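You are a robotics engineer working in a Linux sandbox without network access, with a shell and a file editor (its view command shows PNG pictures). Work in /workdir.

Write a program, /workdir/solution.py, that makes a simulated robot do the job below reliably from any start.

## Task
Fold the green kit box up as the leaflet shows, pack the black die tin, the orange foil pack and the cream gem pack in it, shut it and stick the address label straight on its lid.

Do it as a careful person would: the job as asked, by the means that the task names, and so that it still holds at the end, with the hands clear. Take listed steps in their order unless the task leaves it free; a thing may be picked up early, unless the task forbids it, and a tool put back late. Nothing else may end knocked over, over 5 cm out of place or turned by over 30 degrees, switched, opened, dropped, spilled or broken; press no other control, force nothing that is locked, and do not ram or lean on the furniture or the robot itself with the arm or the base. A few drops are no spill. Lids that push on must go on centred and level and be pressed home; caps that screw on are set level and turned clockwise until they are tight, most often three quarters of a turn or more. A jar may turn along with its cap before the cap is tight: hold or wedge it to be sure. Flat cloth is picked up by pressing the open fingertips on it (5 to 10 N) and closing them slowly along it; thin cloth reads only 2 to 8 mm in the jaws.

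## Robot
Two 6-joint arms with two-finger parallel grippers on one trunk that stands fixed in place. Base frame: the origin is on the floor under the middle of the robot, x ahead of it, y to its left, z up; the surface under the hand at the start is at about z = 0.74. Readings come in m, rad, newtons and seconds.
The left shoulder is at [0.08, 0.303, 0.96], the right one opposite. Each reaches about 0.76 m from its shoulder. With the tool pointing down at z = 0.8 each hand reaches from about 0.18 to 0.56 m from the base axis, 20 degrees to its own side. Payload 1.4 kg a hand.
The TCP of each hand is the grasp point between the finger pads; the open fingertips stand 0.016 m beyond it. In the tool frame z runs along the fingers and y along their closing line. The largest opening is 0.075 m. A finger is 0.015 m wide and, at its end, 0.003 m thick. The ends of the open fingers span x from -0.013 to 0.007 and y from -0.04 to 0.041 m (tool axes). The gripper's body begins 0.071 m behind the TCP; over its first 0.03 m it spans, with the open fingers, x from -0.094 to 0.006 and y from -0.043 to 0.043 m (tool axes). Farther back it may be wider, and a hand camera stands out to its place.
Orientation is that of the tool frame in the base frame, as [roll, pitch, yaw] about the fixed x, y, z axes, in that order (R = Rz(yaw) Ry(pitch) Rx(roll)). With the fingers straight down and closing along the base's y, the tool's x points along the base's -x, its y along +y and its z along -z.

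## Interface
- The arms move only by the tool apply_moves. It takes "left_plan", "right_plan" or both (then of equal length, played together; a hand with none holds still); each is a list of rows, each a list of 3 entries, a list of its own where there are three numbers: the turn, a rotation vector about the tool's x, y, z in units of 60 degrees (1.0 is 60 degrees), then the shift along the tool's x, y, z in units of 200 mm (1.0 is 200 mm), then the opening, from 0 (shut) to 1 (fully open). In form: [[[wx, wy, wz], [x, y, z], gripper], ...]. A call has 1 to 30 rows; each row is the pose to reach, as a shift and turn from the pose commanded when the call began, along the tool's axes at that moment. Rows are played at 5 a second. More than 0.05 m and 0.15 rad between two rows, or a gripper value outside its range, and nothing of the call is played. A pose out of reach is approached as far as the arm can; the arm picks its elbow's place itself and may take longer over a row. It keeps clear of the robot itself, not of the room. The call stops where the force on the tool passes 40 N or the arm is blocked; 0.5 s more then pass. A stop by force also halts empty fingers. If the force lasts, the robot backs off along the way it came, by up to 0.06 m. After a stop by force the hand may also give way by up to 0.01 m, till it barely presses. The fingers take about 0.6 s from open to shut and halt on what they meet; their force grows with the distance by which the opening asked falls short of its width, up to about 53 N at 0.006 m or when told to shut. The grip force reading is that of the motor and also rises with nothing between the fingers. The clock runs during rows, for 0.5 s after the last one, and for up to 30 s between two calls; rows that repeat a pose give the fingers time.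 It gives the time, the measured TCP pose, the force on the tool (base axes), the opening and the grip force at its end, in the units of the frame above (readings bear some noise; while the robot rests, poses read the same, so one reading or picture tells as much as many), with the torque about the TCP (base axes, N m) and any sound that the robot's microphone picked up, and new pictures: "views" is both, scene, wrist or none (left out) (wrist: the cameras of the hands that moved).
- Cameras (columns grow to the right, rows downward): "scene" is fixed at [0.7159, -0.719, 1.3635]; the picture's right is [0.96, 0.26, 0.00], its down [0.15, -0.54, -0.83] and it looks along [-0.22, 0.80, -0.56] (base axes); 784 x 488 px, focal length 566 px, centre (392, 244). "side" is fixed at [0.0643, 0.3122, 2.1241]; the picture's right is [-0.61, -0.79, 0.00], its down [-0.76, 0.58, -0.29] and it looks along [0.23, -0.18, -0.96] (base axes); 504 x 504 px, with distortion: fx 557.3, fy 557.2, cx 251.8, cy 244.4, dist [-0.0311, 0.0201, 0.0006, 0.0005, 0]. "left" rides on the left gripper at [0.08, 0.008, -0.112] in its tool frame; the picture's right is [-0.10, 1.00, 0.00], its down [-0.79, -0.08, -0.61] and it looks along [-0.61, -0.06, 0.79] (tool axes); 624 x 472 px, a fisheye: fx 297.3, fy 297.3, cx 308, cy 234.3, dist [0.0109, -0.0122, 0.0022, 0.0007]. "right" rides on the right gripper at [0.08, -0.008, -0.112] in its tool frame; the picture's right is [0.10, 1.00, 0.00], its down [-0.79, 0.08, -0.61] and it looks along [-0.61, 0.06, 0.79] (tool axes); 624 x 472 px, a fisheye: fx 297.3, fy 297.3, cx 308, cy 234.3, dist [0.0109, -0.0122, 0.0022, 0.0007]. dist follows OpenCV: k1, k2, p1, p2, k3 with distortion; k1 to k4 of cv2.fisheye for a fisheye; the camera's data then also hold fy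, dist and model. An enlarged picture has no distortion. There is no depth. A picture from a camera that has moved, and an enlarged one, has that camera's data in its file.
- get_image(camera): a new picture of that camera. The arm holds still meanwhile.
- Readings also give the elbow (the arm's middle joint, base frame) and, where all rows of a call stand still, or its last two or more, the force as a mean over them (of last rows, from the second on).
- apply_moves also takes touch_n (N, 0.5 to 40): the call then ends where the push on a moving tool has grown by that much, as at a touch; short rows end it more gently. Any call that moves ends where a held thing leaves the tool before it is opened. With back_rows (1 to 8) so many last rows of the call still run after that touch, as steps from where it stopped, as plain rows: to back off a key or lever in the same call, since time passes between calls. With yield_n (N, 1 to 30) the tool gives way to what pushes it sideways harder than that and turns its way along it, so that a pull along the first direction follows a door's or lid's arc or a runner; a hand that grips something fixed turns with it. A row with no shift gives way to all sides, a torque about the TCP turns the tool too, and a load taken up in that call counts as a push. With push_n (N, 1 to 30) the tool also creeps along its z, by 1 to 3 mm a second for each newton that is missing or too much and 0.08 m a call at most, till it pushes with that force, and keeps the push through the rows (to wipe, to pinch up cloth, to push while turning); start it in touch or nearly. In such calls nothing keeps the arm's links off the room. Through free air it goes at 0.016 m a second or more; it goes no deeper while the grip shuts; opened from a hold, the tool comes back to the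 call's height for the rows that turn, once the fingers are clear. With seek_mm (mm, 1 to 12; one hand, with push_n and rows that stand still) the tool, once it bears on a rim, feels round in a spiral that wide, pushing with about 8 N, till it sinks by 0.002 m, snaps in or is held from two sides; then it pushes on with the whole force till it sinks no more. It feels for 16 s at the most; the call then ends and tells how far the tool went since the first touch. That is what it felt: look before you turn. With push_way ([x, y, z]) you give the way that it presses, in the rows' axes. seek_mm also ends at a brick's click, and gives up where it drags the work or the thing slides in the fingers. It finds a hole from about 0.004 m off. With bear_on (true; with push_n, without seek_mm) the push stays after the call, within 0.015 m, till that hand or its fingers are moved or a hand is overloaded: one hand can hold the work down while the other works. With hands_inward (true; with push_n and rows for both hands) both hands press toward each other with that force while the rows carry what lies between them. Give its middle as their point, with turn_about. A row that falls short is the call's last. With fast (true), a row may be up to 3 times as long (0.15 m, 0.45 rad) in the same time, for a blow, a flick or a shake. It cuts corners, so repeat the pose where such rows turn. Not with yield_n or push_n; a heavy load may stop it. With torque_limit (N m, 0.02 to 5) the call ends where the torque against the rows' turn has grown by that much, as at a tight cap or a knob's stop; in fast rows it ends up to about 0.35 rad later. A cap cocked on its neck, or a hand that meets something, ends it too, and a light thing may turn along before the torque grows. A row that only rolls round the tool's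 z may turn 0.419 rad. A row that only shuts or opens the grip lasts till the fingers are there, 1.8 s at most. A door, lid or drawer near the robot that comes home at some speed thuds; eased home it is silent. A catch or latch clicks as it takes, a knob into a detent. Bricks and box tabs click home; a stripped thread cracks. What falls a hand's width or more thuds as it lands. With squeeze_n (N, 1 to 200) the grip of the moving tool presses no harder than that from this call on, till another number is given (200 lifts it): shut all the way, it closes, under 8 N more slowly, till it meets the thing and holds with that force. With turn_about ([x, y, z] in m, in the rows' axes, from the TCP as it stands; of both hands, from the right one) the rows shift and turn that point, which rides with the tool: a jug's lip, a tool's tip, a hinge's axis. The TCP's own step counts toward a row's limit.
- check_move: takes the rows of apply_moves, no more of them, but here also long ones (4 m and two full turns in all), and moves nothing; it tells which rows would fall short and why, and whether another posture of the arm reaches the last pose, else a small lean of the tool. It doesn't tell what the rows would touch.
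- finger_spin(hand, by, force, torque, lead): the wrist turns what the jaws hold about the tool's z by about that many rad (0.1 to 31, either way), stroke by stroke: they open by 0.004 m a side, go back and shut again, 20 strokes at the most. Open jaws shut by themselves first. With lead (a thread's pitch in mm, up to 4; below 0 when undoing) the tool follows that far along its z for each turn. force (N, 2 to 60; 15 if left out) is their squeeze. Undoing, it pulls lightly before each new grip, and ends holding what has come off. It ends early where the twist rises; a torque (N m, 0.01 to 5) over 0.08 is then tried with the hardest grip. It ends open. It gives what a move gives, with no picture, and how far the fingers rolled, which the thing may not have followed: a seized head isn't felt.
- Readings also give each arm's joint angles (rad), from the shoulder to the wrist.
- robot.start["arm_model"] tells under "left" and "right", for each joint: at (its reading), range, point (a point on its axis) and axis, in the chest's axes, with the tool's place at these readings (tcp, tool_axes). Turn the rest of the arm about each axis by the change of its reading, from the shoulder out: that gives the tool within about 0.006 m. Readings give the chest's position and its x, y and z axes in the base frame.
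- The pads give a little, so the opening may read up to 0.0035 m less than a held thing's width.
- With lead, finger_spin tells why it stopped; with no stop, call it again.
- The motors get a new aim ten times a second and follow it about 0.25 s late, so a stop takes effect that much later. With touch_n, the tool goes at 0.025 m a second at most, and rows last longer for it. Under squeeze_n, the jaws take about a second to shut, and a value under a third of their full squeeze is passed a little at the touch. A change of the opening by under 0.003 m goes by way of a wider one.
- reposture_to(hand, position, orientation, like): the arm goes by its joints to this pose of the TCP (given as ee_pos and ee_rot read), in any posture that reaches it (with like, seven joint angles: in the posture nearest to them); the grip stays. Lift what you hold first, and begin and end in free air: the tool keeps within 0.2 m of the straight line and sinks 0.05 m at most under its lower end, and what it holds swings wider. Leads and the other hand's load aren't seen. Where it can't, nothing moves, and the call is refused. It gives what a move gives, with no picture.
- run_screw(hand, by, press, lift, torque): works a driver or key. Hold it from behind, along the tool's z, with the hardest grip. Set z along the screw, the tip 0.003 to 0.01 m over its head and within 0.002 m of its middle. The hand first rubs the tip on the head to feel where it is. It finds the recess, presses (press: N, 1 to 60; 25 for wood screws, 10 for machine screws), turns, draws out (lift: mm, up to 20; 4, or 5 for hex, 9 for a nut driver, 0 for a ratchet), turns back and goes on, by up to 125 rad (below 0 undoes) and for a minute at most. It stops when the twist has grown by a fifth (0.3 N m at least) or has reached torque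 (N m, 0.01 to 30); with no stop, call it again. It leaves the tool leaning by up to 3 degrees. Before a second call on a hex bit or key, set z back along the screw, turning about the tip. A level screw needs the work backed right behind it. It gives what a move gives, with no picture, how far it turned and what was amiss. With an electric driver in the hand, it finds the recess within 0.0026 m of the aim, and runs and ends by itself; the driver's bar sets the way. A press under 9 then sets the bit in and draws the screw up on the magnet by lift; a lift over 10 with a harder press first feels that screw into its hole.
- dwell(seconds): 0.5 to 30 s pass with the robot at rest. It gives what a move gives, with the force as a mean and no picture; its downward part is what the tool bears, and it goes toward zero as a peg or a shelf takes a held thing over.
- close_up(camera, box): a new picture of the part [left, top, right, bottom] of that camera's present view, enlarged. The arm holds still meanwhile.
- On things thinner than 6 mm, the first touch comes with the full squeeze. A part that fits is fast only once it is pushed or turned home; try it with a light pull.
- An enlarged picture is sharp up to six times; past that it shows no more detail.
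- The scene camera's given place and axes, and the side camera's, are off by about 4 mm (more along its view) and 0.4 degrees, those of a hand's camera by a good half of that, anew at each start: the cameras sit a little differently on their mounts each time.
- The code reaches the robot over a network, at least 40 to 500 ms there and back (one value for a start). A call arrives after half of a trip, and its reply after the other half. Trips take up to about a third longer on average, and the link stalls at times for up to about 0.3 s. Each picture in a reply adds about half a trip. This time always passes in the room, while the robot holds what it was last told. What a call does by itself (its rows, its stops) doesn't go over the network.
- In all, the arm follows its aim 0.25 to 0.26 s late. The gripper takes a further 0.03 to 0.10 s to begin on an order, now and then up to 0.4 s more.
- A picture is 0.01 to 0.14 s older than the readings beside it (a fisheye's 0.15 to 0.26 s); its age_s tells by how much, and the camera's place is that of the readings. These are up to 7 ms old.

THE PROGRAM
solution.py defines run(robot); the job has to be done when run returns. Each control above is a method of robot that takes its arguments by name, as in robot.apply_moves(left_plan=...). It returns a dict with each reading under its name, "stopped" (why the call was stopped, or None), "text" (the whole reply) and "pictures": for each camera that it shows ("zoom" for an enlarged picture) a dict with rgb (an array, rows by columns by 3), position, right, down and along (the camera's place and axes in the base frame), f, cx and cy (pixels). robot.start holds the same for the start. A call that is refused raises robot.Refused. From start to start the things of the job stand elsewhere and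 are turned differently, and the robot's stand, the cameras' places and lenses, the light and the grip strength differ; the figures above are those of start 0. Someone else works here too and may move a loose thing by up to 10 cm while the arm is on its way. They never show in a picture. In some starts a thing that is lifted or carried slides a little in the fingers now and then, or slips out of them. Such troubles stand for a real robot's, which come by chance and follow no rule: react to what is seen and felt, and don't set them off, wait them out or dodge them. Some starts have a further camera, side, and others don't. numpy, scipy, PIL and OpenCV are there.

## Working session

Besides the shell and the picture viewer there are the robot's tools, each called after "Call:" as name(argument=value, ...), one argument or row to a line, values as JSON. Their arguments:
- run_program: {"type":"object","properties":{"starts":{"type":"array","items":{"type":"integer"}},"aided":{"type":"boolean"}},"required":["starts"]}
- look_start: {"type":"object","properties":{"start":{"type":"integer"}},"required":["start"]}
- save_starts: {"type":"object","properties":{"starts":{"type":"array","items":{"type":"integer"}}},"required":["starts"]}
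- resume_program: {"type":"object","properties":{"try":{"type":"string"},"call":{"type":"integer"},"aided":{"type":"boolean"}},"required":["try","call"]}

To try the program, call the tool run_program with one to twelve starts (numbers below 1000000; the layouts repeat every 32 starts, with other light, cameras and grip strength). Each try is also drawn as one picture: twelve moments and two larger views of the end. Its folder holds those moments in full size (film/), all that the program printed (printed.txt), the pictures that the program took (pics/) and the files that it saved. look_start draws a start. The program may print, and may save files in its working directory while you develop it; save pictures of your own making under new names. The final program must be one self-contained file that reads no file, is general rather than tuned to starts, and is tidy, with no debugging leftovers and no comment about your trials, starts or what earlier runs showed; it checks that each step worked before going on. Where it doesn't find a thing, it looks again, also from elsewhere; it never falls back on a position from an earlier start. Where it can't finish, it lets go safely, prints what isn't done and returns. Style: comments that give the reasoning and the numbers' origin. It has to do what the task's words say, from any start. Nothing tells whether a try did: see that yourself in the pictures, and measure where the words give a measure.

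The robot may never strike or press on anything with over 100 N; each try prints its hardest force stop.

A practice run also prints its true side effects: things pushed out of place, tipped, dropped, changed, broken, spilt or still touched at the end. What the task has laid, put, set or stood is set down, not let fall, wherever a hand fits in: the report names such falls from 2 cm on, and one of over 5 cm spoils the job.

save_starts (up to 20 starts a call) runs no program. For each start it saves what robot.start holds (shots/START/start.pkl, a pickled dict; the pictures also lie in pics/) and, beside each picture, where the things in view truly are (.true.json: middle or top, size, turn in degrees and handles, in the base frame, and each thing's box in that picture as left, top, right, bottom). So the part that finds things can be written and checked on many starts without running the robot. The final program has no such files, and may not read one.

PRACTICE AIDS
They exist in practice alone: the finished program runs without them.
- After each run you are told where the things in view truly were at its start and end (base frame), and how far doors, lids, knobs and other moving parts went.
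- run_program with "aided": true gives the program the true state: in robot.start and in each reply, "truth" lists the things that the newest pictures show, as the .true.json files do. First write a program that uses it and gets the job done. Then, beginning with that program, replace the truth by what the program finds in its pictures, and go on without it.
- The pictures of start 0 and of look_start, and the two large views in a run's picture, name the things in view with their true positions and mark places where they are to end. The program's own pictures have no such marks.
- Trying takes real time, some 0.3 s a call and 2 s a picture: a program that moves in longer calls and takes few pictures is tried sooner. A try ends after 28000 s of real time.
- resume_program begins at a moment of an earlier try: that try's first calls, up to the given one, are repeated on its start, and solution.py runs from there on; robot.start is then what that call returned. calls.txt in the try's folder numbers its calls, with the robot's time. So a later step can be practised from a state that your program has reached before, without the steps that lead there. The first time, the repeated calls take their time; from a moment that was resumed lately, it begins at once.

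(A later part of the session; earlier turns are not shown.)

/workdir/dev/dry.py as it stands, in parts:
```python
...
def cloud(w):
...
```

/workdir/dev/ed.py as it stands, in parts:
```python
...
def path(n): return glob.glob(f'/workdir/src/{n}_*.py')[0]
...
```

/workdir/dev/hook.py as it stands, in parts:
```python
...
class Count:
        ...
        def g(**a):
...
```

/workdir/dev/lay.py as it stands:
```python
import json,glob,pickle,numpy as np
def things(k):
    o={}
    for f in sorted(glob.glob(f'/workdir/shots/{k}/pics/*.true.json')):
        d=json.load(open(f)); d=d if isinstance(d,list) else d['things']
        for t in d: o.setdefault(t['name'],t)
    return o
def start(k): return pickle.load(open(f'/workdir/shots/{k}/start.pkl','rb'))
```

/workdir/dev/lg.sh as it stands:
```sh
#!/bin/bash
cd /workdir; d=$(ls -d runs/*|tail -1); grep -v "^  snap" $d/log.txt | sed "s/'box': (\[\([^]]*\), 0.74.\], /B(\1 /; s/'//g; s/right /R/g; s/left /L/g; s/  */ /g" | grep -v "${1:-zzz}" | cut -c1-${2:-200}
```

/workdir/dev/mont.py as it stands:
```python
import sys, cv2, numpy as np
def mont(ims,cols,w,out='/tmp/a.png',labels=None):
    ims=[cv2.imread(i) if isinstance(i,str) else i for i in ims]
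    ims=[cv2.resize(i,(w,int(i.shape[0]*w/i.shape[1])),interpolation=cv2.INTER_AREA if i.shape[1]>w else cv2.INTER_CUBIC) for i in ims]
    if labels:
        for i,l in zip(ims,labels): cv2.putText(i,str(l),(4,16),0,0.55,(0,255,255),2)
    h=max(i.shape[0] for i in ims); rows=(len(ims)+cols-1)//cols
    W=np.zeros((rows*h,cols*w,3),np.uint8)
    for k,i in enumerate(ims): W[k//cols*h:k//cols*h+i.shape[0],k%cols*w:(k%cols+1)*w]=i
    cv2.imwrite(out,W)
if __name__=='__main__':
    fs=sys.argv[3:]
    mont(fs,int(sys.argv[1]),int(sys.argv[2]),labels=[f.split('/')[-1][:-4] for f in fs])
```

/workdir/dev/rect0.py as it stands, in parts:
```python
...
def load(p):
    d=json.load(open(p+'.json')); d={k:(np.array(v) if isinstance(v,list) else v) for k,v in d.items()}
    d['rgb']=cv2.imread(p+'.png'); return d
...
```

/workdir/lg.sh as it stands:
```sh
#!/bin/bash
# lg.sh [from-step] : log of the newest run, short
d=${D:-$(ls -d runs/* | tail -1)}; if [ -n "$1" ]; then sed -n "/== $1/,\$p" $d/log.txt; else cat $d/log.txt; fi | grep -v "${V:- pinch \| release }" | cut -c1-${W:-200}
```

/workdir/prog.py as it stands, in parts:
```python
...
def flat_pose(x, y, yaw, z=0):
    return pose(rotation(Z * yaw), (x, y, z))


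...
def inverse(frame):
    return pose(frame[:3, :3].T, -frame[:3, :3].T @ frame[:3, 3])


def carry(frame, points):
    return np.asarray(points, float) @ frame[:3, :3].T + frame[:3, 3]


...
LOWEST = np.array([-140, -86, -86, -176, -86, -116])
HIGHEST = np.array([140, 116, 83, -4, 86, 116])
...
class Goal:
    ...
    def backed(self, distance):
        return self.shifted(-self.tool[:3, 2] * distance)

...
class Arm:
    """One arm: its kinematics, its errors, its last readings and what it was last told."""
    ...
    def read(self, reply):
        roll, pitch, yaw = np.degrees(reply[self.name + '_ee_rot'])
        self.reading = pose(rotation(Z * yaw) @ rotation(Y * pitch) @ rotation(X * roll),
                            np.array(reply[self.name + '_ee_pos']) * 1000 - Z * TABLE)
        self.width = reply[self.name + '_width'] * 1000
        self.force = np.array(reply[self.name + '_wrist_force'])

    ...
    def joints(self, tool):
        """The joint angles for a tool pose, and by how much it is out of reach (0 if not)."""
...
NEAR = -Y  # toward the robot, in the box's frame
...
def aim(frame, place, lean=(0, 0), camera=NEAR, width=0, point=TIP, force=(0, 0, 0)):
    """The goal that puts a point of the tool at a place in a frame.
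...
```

```bash
cd /workdir && cat src/6_pack.py; ls runs | tail -5; D=runs/078_start0 V=' \. ' ./lg.sh | tail -50
```

```text
BOARD = 9  # the height of the board that the goods lie on
HALF_TURN = flat_pose(0, 0, 180)


class Good:
    """One of the goods: its model, and where and how it goes into the box.

    The jaws close across its width. The hand's bulk is on the side away from its camera, so
    the hand is pitched to clear the side wall; lean tilts it toward the robot, or away, so
    that the thick roots of the fingers pass the back and the front wall.
    """

    def __init__(self, name, size, has_colour, squeeze, spot, pitches, lean):
        self.name, self.size, self.squeeze = name, size, squeeze
        self.spot, self.pitches, self.lean = spot, pitches, lean
        # Rounded edges take about 1.5 mm off its outline.
        self.model, self.seen = slab(size[0] - 1.5, size[1] - 1.5, size[2], has_colour, is_ground), False

    def corners(self, place):
        return carry(place, [(*corner, z) for corner in self.model.outlines[0] for z in (0, self.size[2])])


def kit_goods():
    """Side by side they leave room for the fingers, and for the wings and the flap at the walls."""
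    return [Good('die tin', (95, 52, 16), is_tin, 50, (25, -16), (16, 34), -6),
            Good('foil pack', (110, 34, 18), is_foil, 30, (18, 38), (16, 34), 17),
            Good('gem pack', (44, 60, 16), is_gem, 30, (-51, -12), (8, 26), -5)]


class Packing(Folding):
    """Laying the goods on the box's floor, with the left hand."""

    def pack_goods(self):
        self.park(self.right, x=260)
        for good in kit_goods():
            self.pack(good)
        self.rest()

    def pack(self, good):
        self.find_good(good)
        for _ in range(4):
            try:
                self.lay(good, self.pick(good))
            except (Blocked, Dropped):
                self.go({self.left: [self.left.goal.but(width=min(JAWS, self.left.width + 8))]}, squeeze_n=200)
            self.find_good(good)
            corners = carry(inverse(self.box.place), good.corners(good.model.place))
            # The wings come down 84 mm from the middle, the flap 55 mm in front of it.
            if (abs(corners - (0, 3, 30)) < (82, 58, 38)).all():
                return
        raise Unfinished(f'the {good.name} is not in the box')

    def spot_good(self, good, view, near, radius):
        """Search round a spot; tells if the good's colour, size and edges are there."""
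        model, before, fits = good.model, good.model.place, []
        for model.around in (is_dull, is_ground):
            model.place = flat_pose(*near, 0, BOARD / 2)
            score, found = model.search([view], radius, range(0, 180, 6), 3), model.place
            for turn in (0, 90):  # with its shaded sides the gem pack looks nearly square
                model.place = found @ flat_pose(0, 0, turn)
                share, count, _ = model.fit([view], np.array([1, 1, 8, 8, 8, 5]),
                                            reaches=(16, 12, 8, 5, 3, 2), cover=self.box)
                if share + score > 1.2 and share > 0.55 and count > 16 and -8 < model.place[2, 3] < 26:
                    fits.append((share + score, model.place, model.around))
        if not fits:
            model.place = before
            return False
        _, place, model.around = max(fits, key=lambda fit: fit[0])
        # One picture tells the height to about 4 mm; what the good lies on tells it better.
        beside = view.colours(carry(place, good.corners(np.eye(4))[None, ::2] * 1.25))[0]
        height = (place[2, 3] if place[2, 3] > 16 else 0 if is_wood(beside).sum() > 2
                  else 3 if is_card(beside).sum() > 1 else BOARD)
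        centre = view.eye + (place[:3, 3] - view.eye) * (view.eye[2] - height) / (view.eye[2] - place[2, 3])
        model.place = flat_pose(*centre[:2], yaw_of(place), height)
        model.fit([view], LYING * 3, reaches=(5, 3, 2), cover=self.box)
        good.seen = True
        return True

    def gate(self):
        """Left of the box, clear of its wing: the hand turns only outside of this pose."""
        return self.at((-240, -10, 110), (-16, 0), -X, None)

    def find_good(self, good):
        """Look where the good was last, then over the left of the table and into the box."""
        arm, box = self.left, self.box.place[:2, 3]
        spots = [(430, 420), (330, 330), (500, 320), (400, 530), box]
        for x, y in [good.model.place[:2, 3]] + spots if good.seen else spots:
            # The fingers hide what lies straight ahead of them, so the camera goes above the spot.
            # In the box glare and shade are strong, and change with the angle of view.
            back, in_box = unit(arm.foot - (x, y, 0)), y - box[1] < 200
            goals = ([self.at((along, -20, 125), (-12, -6), -X) for along in (15, 60, -50)] if in_box
                     else [aim(np.eye(4), (x, y, 135) - back * 60, (0, 0), back)])
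            for goal in goals:
                self.go({arm: self.way_to(goal)}, rest=1)
                views = self.views() if in_box else [self.rig.view('left')]
                if in_box:
                    self.track(views, {})
                if self.spot_good(good, views[0], (x, y), 180):
                    return
        raise Unfinished(f'the {good.name} is nowhere to be seen')

    def way_to(self, goal):
        """The left hand's path to a goal, through the gate if just one end is over the box."""
        path = self.travel(self.left, goal)
        inside = [carry(inverse(self.box.place), end.tool[:3, 3])[0] > -150 for end in path[:2]]
        return path[:1] + [self.gate()] * int(inside[0] != inside[1]) + path[1:]

    def plan_grasp(self, good):
        """The grasp in reach that is most like the hand's pose in the box."""
        least, most = good.pitches
        choices = []
        for place in (good.model.place, good.model.place @ HALF_TURN):
            for pitch in range(least - 8, most + 9, 4):
                for roll in range(-12, 13, 3):
                    grasp = aim(place, (-1, 0, 3 + abs(sin(roll)) * good.size[1] / 6), (-pitch, roll), -X,
                                min(JAWS, good.size[1] + 22), (6, 0, 16))
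                    # The room's wall stands close beside the table's left end.
                    camera = carry(grasp.tool, (105, 0, -130))
                    cost = (abs(pitch - least) + 3 * abs(roll) + 3 * max(0, least - pitch, pitch - most)
                            + max(0, camera[1] - 620) / 3 + max(0, 190 - camera[0]))
                    choices.append((cost, grasp))
        for _, grasp in sorted(choices, key=lambda choice: choice[0]):
            bulk = (part[2 * len(FINGER_BALLS):] for part in self.left.balls(grasp))
            # The balls are about 15 mm larger than the parts that they cover.
            if self.left.reaches(grasp, grasp.shifted(Z * 50)) and self.box.overlap(*bulk) < 15:
                return grasp
        raise Unfinished(f'the {good.name} is out of reach')

    def pick(self, good):
        """Take the good up; gives its pose in the tool's frame."""
        arm = self.left
        for _ in range(4):  # it may be moved while the hand is on its way
            grasp, before = self.plan_grasp(good), good.model.place
            self.go({arm: self.way_to(grasp.shifted(Z * 50))}, rest=1)
            if not self.spot_good(good, self.rig.view('left'), before[:2, 3], 120):
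                self.find_good(good)
            elif norm(good.model.place[:2, 3] - before[:2, 3]) < 15:
                break
        grasp = self.plan_grasp(good)
        self.go({arm: [grasp.shifted(Z * 25), grasp]}, step=12)
        self.go({arm: [grasp.but(width=0)]}, squeeze_n=good.squeeze)
        if abs(arm.width + 1 - good.size[1]) > 4:
            raise Blocked(f'the jaws missed the {good.name}')
        # The pads square the good to themselves, and centre it between them.
        held = inverse(arm.tool) @ good.model.place
        held = held @ HALF_TURN if held[0, 0] > 0 else held
        pitch = atan(held[2, 0], -held[0, 0])
        return pose(rotation(Y * (180 + pitch)), held[:3, 3] * (1, 0, 1))

    def lay(self, good, held):
        arm, width = self.left, good.size[1]

        def there(z, part=1, x=good.spot[0]):
            # Where the hand cannot be pitched as it needs, the good comes down on one end first.
            pitch = atan(held[2, 0], -held[0, 0])
            tilt = rotation(X * good.lean * part) @ rotation(Y * (pitch - np.clip(pitch, *good.pitches)))
            spot = pose(tilt, (x, good.spot[1] * part - 10 * (1 - part), 0))
            spot[2, 3] = 3 + z - good.corners(spot)[:, 2].min()
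            return Goal(self.box.place @ spot @ inverse(held), 0)

        self.go({arm: [self.over(arm.goal, 40)]}, rest=1, carrying=True)
        held = self.in_hand(good, held)
        self.go({arm: [self.over(arm.goal, 100), there(95, 0, -240), there(90, 0)]}, rest=1, carrying=True)
        held = self.in_hand(good, held)
        self.go({arm: [there(55, 0.5), there(12)]}, carrying=True)
        self.go({arm: [there(1)]}, step=5)
        good.model.place = self.box.place @ flat_pose(*good.spot, 0, 3)
        self.go({arm: [there(1).but(width=width + 5)]}, squeeze_n=200)
        self.go({arm: [goal.but(width=width + 5) for goal in (there(25), there(60, 0.5), there(100, 0))]})

    def in_hand(self, good, held):
        """See whether the good has slid or swung between the pads, which is all that it can do."""
        arm, view = self.left, self.rig.view('left')
        if abs(arm.width + 1 - good.size[1]) > 4:
            raise Dropped(good.name)
        good.model.place = arm.tool @ held
        square = flat_pose(0, 0, -yaw_of(good.model.place))  # turns the doubts into the good's axes
        view.camera, good.model.place = square @ view.camera, square @ good.model.place
        view.balls[0] = carry(square, view.balls[0])
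        share, count, _ = good.model.fit([view], np.array([0.5, 5, 0.5, 12, 0.5, 2]), reaches=(24, 12, 8, 5, 3, 2))
        good.model.place = inverse(square) @ good.model.place
        return inverse(arm.tool) @ good.model.place if share > 0.65 and count > 12 else held
074_start0
075_start0
076_start0
077_start0
078_start0
 spot 323 foil pack True (418,-11,3.0,90) inbox(23,36,3.0,-0.3) err (-6.1,-20,0.0) -1.5
 spot 325 gem pack True (365,450,9.0,165)  err (8.1,-12,-0.0) -2.0
 spot 327 gem pack False (365,450,9.0,165)  err (8.1,-12,-0.0) -2.0
 spot 329 gem pack True (365,450,9.0,165)  err (7.8,-12,0.0) -2.2
 spot 331 gem pack True (365,448,9.0,165)  err (8.1,-14,-0.0) -2.2
 in_hand 335 (0.0,3.8,0.1,-1.0,-0.2,0.5) (0.0,3.8,0.1,-1.0,-0.2,0.5) pitch 12 err (8.5,-12,1.2) -2.0
 in_hand 337 (0.0,-0.6,-0.0,-0.4,-0.1,0.8) (0.0,0.0,0.0,0.0,0.0,0.0) pitch 12 err (-1.4,-13,1.2) -1.4
 look 345 0.59 826 (381,12,-89) err (-1.8,14,-6.7) front 92/89 flap -3/-0 Rfrontear 94/90
 spot 345 gem pack True (368,60,3.0,91) inbox(-49,-12,3.0,0.0) err (-4.2,-15,0.0) -1.8
 look 349 0.59 1073 (382,12,-89) err (-1.7,13,-6.2) Rbackear 94/90 Rwalltop 91/86 Rinner 96/94
== pack_goods call 349 t 555
   peek lid 6 flap -0 (383,20,-87)
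   peek lid 6 flap -0 (383,20,-87)
   peek lid 6 flap 38 (380,21,-88)
   peek lid 6 flap 111 (380,21,-88)
   peek lid 6 flap 55 (380,21,-88)
   peek lid 6 flap 55 (380,20,-88)
 look 368 0.57 1092 (376,4.9,-90) err (-1.6,15,-4.7) flap 60/? Rbackear 94/90 Rwalltop 91/86 Lwing 3/1
== fold_flap call 368 t 584
 look 374 0.62 1050 (377,4.8,-90) err (-1.5,16,-6.3) front 88/91 Rbackear 93/90 Rwalltop 92/86 Rinner 97/94 Lfrontear 83/? Lwalltop 91/86 Linner 95/94
   peek Lwing 1 (383,21,-88)
   peek Lwing 34 (382,22,-87)
   peek lid 4 Lwing 90 (382,22,-87)
   peek lid -1 Lwing 129 (382,22,-87)
   peek lid -4 Lwing 156 (383,21,-88)
   peek Lwing 89 (383,20,-88)
 look 392 0.56 1241 (380,5.5,-90) err (-1.5,14,-3.6) lid -3/? Rfrontear 90/? Rbackear 93/90 Rwalltop 90/86 Lwalltop 92/86 Lwing 87/89
== wingL call 392 t 616
 look 398 0.61 933 (378,7.3,-89) err (-0.9,14,-4.4) front 89/90 Rfrontear 85/? Rwalltop 91/86 Lwalltop 93/86 Linner 97/94 Lwing 90/89
   peek Rwing 0 Lwing 89 (382,21,-88)
   peek Rwing 34 (381,20,-89)
   peek Rwing 84 (381,20,-89)
   peek Rwing 125 lid -0 (381,20,-88)
   peek Rwing 161 lid -4 (382,21,-88)
   peek Rwing 92 (382,21,-88)
 look 416 0.58 1327 (379,5.7,-89) err (-1.3,15,-3.9) Rbackear 93/90 Rwalltop 91/85 Rwing 92/92 Lwalltop 91/85
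== wingR call 416 t 648
   peek lid -1 flap 55 (382,21,-88)
   peek lid 56 flap 60 (382,21,-88)
   peek lid 56 flap 60 (382,21,-88)
   peek lid 56 flap 60 (382,21,-88)
   peek lid 48 flap 60 (382,21,-88)
   peek lid 49 flap 119 (382,21,-88)
   peek lid 68 flap 106 (386,20,-86)
   peek lid 68 flap 100 (386,20,-86)
   peek lid 85 flap 93 (386,20,-86)
   peek lid 95 flap 84 (386,20,-86)
   peek lid 95 flap 84 (386,20,-86)
 look 443 0.71 1150 (382,4.4,-88) err (-1.6,15,-4.9) lid 95/95 flap 81/84 Rbackear 93/90 Rwalltop 91/85 Lwalltop 91/85
== tuck_lid call 443 t 681
```

```bash
cd /workdir && ls runs/055_start5/pics | tail -22 | tr '\n' ' '; grep -n "label" runs/055_start5/log.txt runs/055_start5/printed.txt 2>/dev/null | cut -c1-260 | head -20; python - <<'E'
import json,glob
for t in json.load(open(sorted(glob.glob('/workdir/shots/0/pics/*scene.true.json'))[0])):
    if 'label' in t['name']: print(t)
E
```

```text
374_zoom.json 374_zoom.png 375_side.json 375_side.png 377_right.json 377_right.png 378_left.json 378_left.png 379_zoom.json 379_zoom.png 380_side.json 380_side.png 385_right.json 385_right.png 387_left.json 387_left.png 388_zoom.json 388_zoom.png 389_side.json 389_side.png 390_side.json 390_side.png runs/055_start5/log.txt:3:  label {'centre': [0.398, 0.003, 0.853], 'size': [0.06, 0.09, 0.0], 'yaw': -1.0, 'tilt': 37, 'foot_top_z': [0.827, 0.879]}
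runs/055_start5/log.txt:6:  label {'centre': [0.397, 0.002, 0.837], 'size': [0.06, 0.09, 0.0], 'yaw': -1.0, 'tilt': 37, 'foot_top_z': [0.811, 0.863]}
runs/055_start5/log.txt:9:  label {'centre': [0.398, -0.005, 0.819], 'size': [0.06, 0.09, 0.0], 'yaw': -1.0, 'tilt': 1, 'foot_top_z': [0.81, 0.827]}
runs/055_start5/log.txt:16:  label {'centre': [0.398, -0.007, 0.815], 'size': [0.06, 0.09, 0.0], 'yaw': -1.0, 'tilt': 2, 'foot_top_z': [0.809, 0.82]}
runs/055_start5/log.txt:20:  label {'centre': [0.398, -0.007, 0.81], 'size': [0.06, 0.09, 0.0], 'yaw': -1.0, 'tilt': 2, 'foot_top_z': [0.809, 0.812]}
runs/055_start5/log.txt:24:  label {'centre': [0.398, -0.007, 0.81], 'size': [0.06, 0.09, 0.0], 'yaw': -1.0, 'tilt': 2, 'foot_top_z': [0.808, 0.811]}Traceback (most recent call last):
  File "<stdin>", line 3, in <module>
TypeError: string indices must be integers, not 'str'
```

```bash
cd /workdir && ls runs/054_start5/pics | tail -42 | grep png | tr '\n' ' '; echo; ls runs/055_start5/pics | grep png | tr '\n' ' '; python - <<'E'
import json,glob
d=json.load(open(sorted(glob.glob('/workdir/shots/0/pics/*scene.true.json'))[0]))
print(d.keys())
for t in d['things'] if 'things' in d else list(d.values())[-1]:
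    if 'label' in t['name']: print(t)
E
```

```text
333_side.png 336_right.png 337_zoom.png 338_side.png 340_right.png 341_zoom.png 342_side.png 344_right.png 345_zoom.png 346_side.png 348_right.png 349_zoom.png 350_side.png 
352_side.png 354_right.png 355_left.png 356_zoom.png 358_side.png 360_right.png 361_left.png 362_zoom.png 363_side.png 365_right.png 366_left.png 367_zoom.png 368_side.png 372_right.png 373_left.png 374_zoom.png 375_side.png 377_right.png 378_left.png 379_zoom.png 380_side.png 385_right.png 387_left.png 388_zoom.png 389_side.png 390_side.png dict_keys(['time_s', 'things'])
{'name': 'address label', 'centre': [0.499, -0.299, 0.815], 'size': [0.06, 0.09, 0.0], 'yaw': -83.0, 'tilt': 0, 'foot_top_z': [0.814, 0.816], 'box': [269, 380, 354, 427]}
{'name': 'label feeder', 'centre': [0.537, -0.294, 0.777], 'size': [0.12, 0.118, 0.075], 'yaw': -83.0, 'tilt': 0, 'foot_top_z': [0.74, 0.815], 'box': [283, 367, 399, 488]}
```

```bash
cd /workdir && python dev/mont.py 4 400 runs/054_start5/pics/{336_right,337_zoom,340_right,341_zoom,344_right,345_zoom,348_right,349_zoom}.png runs/055_start5/pics/{354_right,355_left,356_zoom,366_left,367_zoom,385_right,387_left,388_zoom}.png
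```

```text
(no output)
```

View /tmp/a.png

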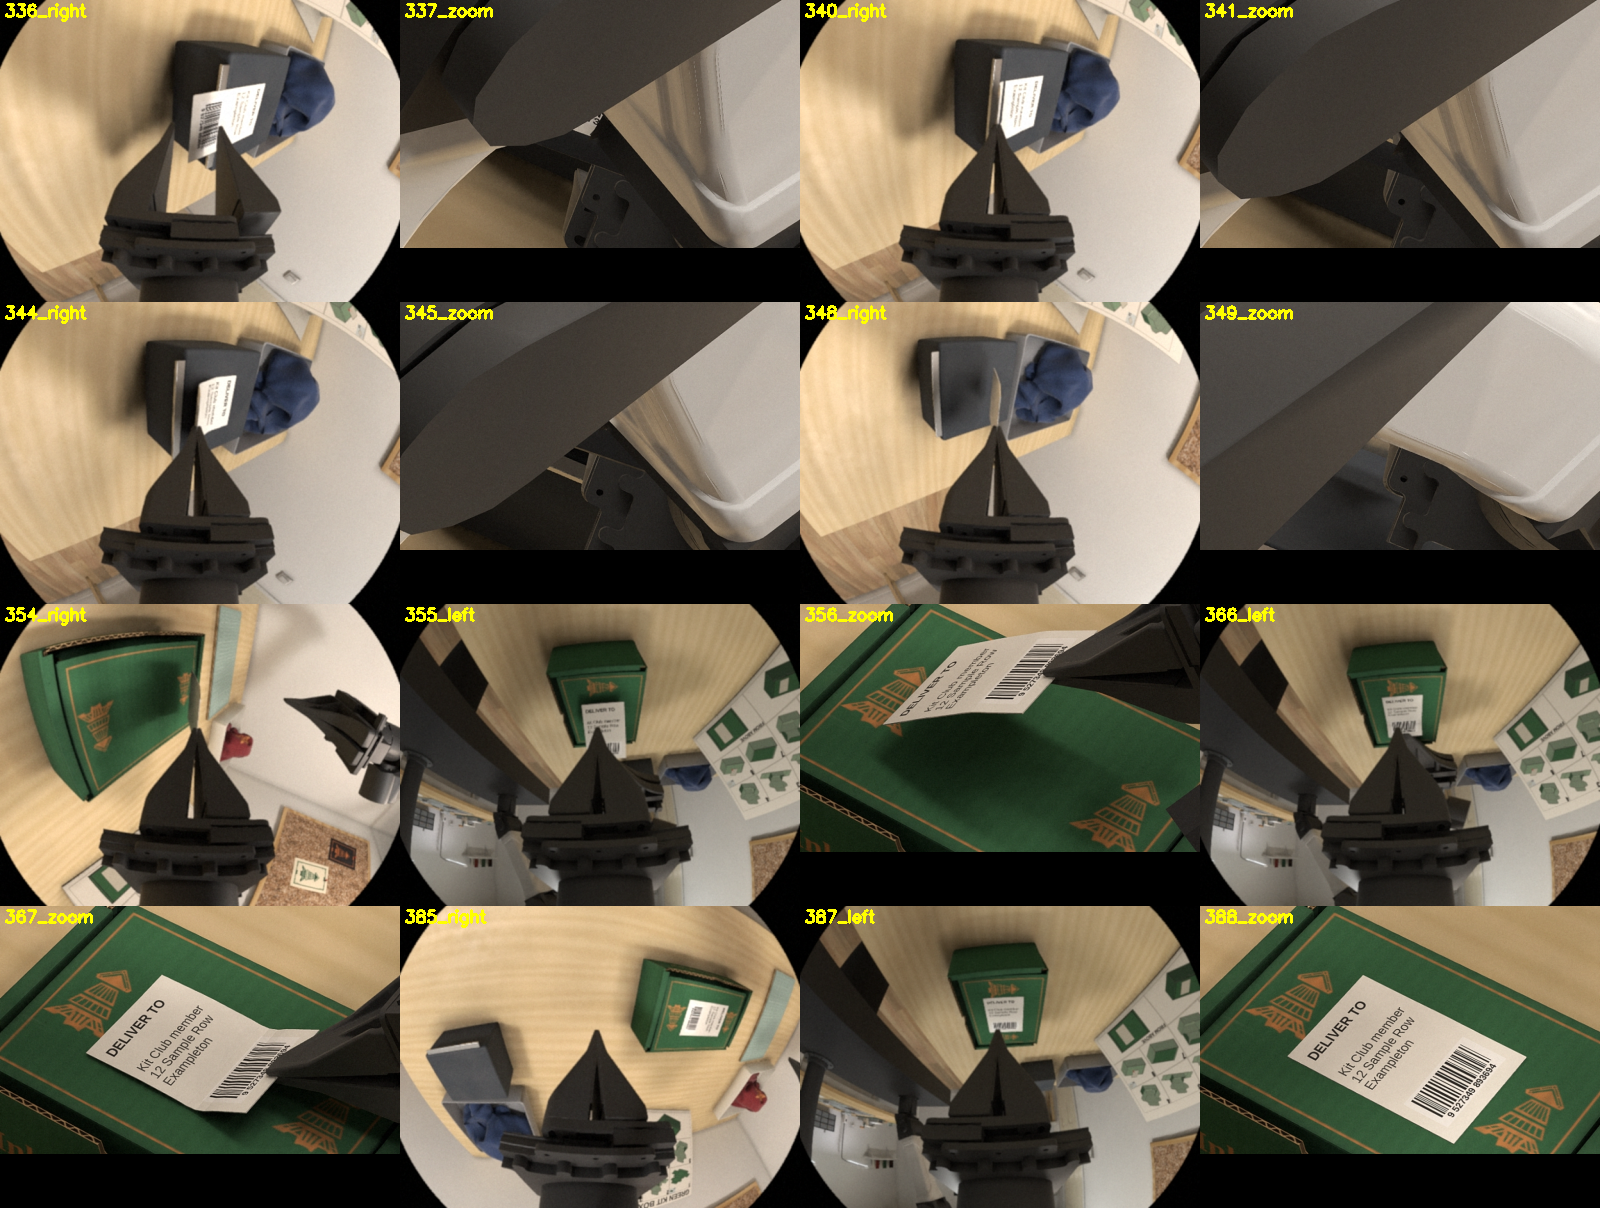

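```bash
cd /workdir && cat dev/dry.py | head -40; cat > /tmp/lr.py <<'E'
import sys,json,glob,pickle; sys.path[:0]=['/workdir','/workdir/dev']
from prog import *
st=pickle.load(open('/workdir/shots/0/start.pkl','rb'))
R=Arm('right',st)
def margin(g):
    j,e=R.joints(g.tool)
    return -e if e else min((j-LOWEST).min(),(HIGHEST-j).min())
for s in range(20):
    fs=sorted(glob.glob(f'/workdir/shots/{s}/pics/*.true.json'))
    T={t['name']:t for f in fs for t in json.load(open(f))['things']}
    t=T.get('address label')
    if not t: print(s,'none'); continue
    L=flat_pose(t['centre'][0]*1000,t['centre'][1]*1000,t['yaw'],75)
    o=''
    for cam in(-X,X):
        o+=' |'
        for psi in(-30,-15,0,15,30):
            at=lambda y,z:aim(L,(0,y,z),(psi,-40),cam,34)
            o+=' %4.0f'%min(margin(g) for g in(at(-33,-2).backed(40),at(-33,-2),at(-4,90)))
    print(s,L[:2,3].round(),t['yaw'],o)
for X0,Y0 in((365,-30),(365,15),(420,-30),(420,15)):
    B=flat_pose(X0,Y0,-90); o=''
    for cam in(NEAR,Y):
        o+=' |'
        for psi in(-30,-15,0,15,30):
            o+=' %4.0f'%min(margin(aim(B,p,(60,psi),cam)) for p in((21,8,135),(35,8,83),(65,8,87)))
    print(X0,Y0,o)
E
python /tmp/lr.py
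```

```text
"""dry runs: reach, shelf, arm-arm gap, clearance to box and feeder"""
from hook import *
import lay
from scipy.ndimage import distance_transform_edt
_T=np.array([[-12,61,22,13],[-23,93,-4,10],[-1,64,-48,12],[-61,54,-49,9],[-97,31,-87,15],[-18,37,-100,11],[-43,11,-116,9],[-53,12,-188,58],[20,18,-113,8],[23,2,-167,12],[136,13,-126,0],[90,0,-126,15],[0,0,0,15],[0,30,-20,15]],float)
_T=np.vstack([_T,_T*[1,-1,1,1]])
def gballs(a):
    T=_T.copy(); f=np.abs(T[:,1])>50; T[f,1]-=np.sign(T[f,1])*(75-a.width)/2
    F,P,A=a.chain(a.joints(a.reading)[0]); w=[P[2]+(P[3]-P[2])*u for u in (.7,.85,1)]+[(P[3]+carry(F,WRIST))/2]
    return np.vstack([carry(F,T[:,:3]),w]),np.r_[_T[:,3],45,70,68,43]
def gap(l,r):
    a,q=gballs(l); b,_=gballs(r); return (np.linalg.norm(a[:,None]-b,axis=-1)-q[:,None]-q).min()
CL={}
def cloud(w):
    w=int(round(w/2)*2)
    if w in CL: return CL[w]
    P={'tip':[],'finger':[],'body':[],'cam':[]}
    for z in np.arange(16,-70,-4.):
        xg=np.interp(-z,[-16,10,27,40,52],[-6.5,-28,-45,-60,-94]); t=np.interp(-z,[-16,12,30,46,50],[2.5,6.5,12,21,30])
        for x in np.linspace(xg,6,int((6-xg)/4)+2):
            for y in (w/2,w/2+t/2,w/2+t): P['tip' if z>-14 else 'finger']+=[(x,y,z),(x,-y,z)]
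    def block(k,x,y,z):
        g=np.stack(np.meshgrid(*[np.linspace(a,b,int(abs(b-a)/5)+2) for a,b in (x,y,z)]),-1).reshape(-1,3)
        P[k]+=list(g[((g==g.min(0))|(g==g.max(0))).any(1)])
    block('body',(-94,6),(-45,45),(-88,-71)); block('body',(-94,-70),(-16,16),(-106,-88)); block('body',(-72,-16),(-27,27),(-200,-88)); block('cam',(78,107),(-25,25),(-142,-108)); block('cam',(0,80),(-8,8),(-135,-120))
    CL[w]={k:np.array(v) for k,v in P.items()}; return CL[w]
def hand(a):
    o={k:carry(a.reading,v) for k,v in cloud(a.width).items()}
    F,P,A=a.chain(a.joints(a.reading)[0]); c=P[4]; ax=A[4]; u=A[3]; v=np.cross(ax,u); t=np.linspace(0,6.28,24)[:,None]; ring=np.cos(t)*u+np.sin(t)*v
    out=[c+ax*d+ring*30 for d in np.linspace(35,97,8)]+[c+ax*97+ring*15]; e=unit(P[2]-P[3]); v=np.cross(e,u)
    out+=[P[3]+e*d+(np.cos(t)*u+np.sin(t)*v)*34 for d in np.arange(-35,250,10)]
    o['arm']=np.vstack(out); return o
_B=kit_box(); GR={n:distance_transform_edt(_B.owner!=i) if 0 else distance_transform_edt(np.pad(_B.owner,40,constant_values=-1)!=i) for i,n in enumerate(_B.names)}
def clearance(a,box,skip=()):
    out={}; F=dict(zip(box.names,box.frames()))
    for k,P in hand(a).items():
        if k!='tip': out[k,'table']=P[:,2].min()
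        for n,M in F.items():
            if any(b in n for b in skip) or (k=='tip' and M[2,2]>.99 and M[2,3]<5): continue
            q=carry(inverse(M),P); q=q[np.abs(q[:,2]-1.5)<15]
0 [ 499. -299.] -83.0  |   22   27   31   41   39 |   38   30   25   14   -1
1 [ 410. -299.] -96.0  |  -10   11    9   13   23 |   36   23   13    9   11
2 [ 477. -446.] -55.0  |   34   53   40   10  -46 |  -18  -30  -45  -61  -70
3 [ 404. -398.] -91.0  |    8   11   20   33   38 |   15    9   10   -4  -26
4 [ 384. -495.] -75.0  |   16   32   48   29    3 |   -7  -21  -38  -55  -63
5 [ 447. -397.] -86.0  |   15   20   30   44   38 |   20   16    9   -6  -26
6 [ 337. -424.] -112.0  |   -1    1    4   12   24 |   20    8    2    2  -10
7 [ 383. -275.] -114.0  |  -56  -34  -12   -1   -2 |   29   40   24   10   -0
8 [ 437. -481.] -91.0  |   18   26   39   46   32 |   18   11   -0  -16  -36
9 [ 374. -312.] -90.0  |    2    3    5   14   26 |   21   10    4    4   -8
10 [ 450. -319.] -74.0  |   13   18   29   43   38 |   17   14    8   -8  -29
11 [ 385. -381.] -106.0  |   -4    7    7   14   25 |   29   17    8    6    5
12 [ 452. -346.] -87.0  |   17   17   23   35   38 |   27   19   17    8  -11
13 [ 356. -331.] -76.0  |   -3    2   13   27   38 |    2   -3   -0  -23  -48
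14 [ 439. -326.] -68.0  |   10   19   32   45   32 |   10   10   -3  -21  -43
15 [ 494. -371.] -112.0  |  -12    5   17   25   31 |   38   47   35   27   25
16 [ 340. -242.] -125.0  |  -59  -62  -55  -34  -23 |   10   30   33   17    1
17 [ 386. -330.] -73.0  |    1    8   20   34   37 |    3    1    0  -22  -45
18 [ 382. -333.] -58.0  |    2   16   32   39   18 |   -8  -10  -30  -51  -61
19 [ 406. -434.] -101.0  |   13   13   19   31   38 |   22   14   12    6  -15
365 -30  |   21   34   27   25   -6 |   -5  -19  -45  -64  -41
365 15  |   23   37   29   25   -0 |    1  -10  -30  -59  -52
420 -30  |   34   33   27   17  -48 |   -8  -23  -48  -64  -46
420 15  |   36   37   28   25  -46 |   -3  -14  -34  -64  -49
```

```bash
cd /workdir && cat > /tmp/lr2.py <<'E'
exec(open('/tmp/lr.py').read().split('for s in range')[0])
from dry import cloud
def low(g,B,w=12):
    P=np.vstack([v for k,v in cloud(w).items() if k!='tip']); q=carry(inverse(B)@g.tool,P); m=(abs(q[:,0])<100)&(abs(q[:,1])<66)
    return min(q[m,2].min()-71 if m.any() else 99,q[:,2].min())
for lean in(30,40,50,60):
  for psi in(-45,-37,-30,-22,-15):
    o=''
    phi=90-lean; a=phi+7
    pts=((-45+83*cos(a),8,70.5+83*sin(a)+15),(15+23*cos(phi),8,71.5+23*sin(phi)),(45+23*cos(phi),8,76+23*sin(phi)))
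    for X0,Y0 in((365,-30),(365,15),(385,-10),(420,-30),(420,15)):
        B=flat_pose(X0,Y0,-90)
        o+=' %4.0f'%min(margin(aim(B,p,(lean,psi),Y)) for p in pts)
    print(lean,psi,o,'clear %.0f'%low(aim(B,pts[1],(lean,psi),Y),B))
for p,yaw in(((340,-242),-125),((383,-275),-114),((337,-424),-112),((374,-312),-90),((410,-299),-96)):
    L=flat_pose(*p,yaw,75)
    for lean in(25,40,50):
        o=''
        for cam in(-X,X):
            o+=' |'
            for psi in(-45,-30,-15,0,15,30,45):
                at=lambda y,z:aim(L,(0,y,z),(psi,-lean),cam,34)
                o+=' %4.0f'%min(margin(g) for g in(at(-33,-2).backed(40),at(-33,-2),at(-4,90)))
        print(p,yaw,lean,o)
E
python /tmp/lr2.py
```

```text
30 -45   -12   -7  -12  -17  -13 clear 9
30 -37   -14   -9  -14  -19  -15 clear 18
30 -30   -17  -11  -16  -22  -17 clear 23
30 -22   -21  -14  -20  -26  -20 clear 28
30 -15   -25  -18  -24  -30  -23 clear 33
40 -45    -8   -4   -8  -13   -9 clear 4
40 -37   -11   -6  -10  -16  -11 clear 12
40 -30   -14   -9  -14  -19  -13 clear 18
40 -22   -20  -13  -18  -24  -18 clear 22
40 -15   -25  -17  -23  -29  -22 clear 26
50 -45    -3    1   -3   -7   -3 clear -1
50 -37    -6   -2   -6  -10   -6 clear 6
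50 -30   -10   -5   -9  -14   -9 clear 10
50 -22   -17   -9  -15  -20  -14 clear 16
50 -15   -23  -15  -21  -27  -19 clear 19
60 -45   -18   -8   -8   -3    3 clear -8
60 -37    -7   -0    0   -3    0 clear -4
60 -30    -5    1   -3   -8   -3 clear -1
60 -22   -11   -4   -9  -14   -8 clear 3
60 -15   -19  -10  -16  -23  -14 clear 6
(340, -242) -125 25  |  -73  -63  -53  -39  -23  -11   -8 |   -9    8   24   38   23    9   -2
(340, -242) -125 40  |  -55  -59  -62  -55  -34  -23  -94 |   -9   10   30   33   17    1  -13
(340, -242) -125 50  |  -43  -46  -62  -60  -46  -75 -211 |  -11   10   32   32   14   -3  -36
(383, -275) -114 25  |  -55  -40  -23   -6    8   12   16 |    1   20   35   34   23   15   11
(383, -275) -114 40  |  -61  -56  -34  -12   -1   -2    6 |    6   29   40   24   10   -0   -4
(383, -275) -114 50  |  -55  -60  -43  -15  -11  -11   -0 |    7   30   34   18    2  -10  -14
(337, -424) -112 25  |  -20    5   17   18   24   34   31 |   36   30   22   17   17   -3  -27
(337, -424) -112 40  |  -33   -1    1    4   12   24   29 |   29   20    8    2    2  -10  -42
(337, -424) -112 50  |  -44   -6  -10   -7    5   19   23 |   23   14    0   -9   -8  -16  -55
(374, -312) -90 25  |  -18    6   19   21   27   36   31 |   36   32   24   19   18   -2  -25
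(374, -312) -90 40  |  -29    2    3    5   14   26   29 |   29   21   10    4    4   -8  -39
(374, -312) -90 50  |  -39   -2   -9   -6    6   20   23 |   23   15    1   -8   -7  -13  -50
(410, -299) -96 25  |  -26   -4   13   26   29   35   36 |   26   40   37   29   26   16   -4
(410, -299) -96 40  |  -37  -10   11    9   13   23   29 |   29   36   23   13    9   11   -9
(410, -299) -96 50  |  -47  -13    0   -3    3   16   23 |   23   30   15    2   -3    0  -12
```

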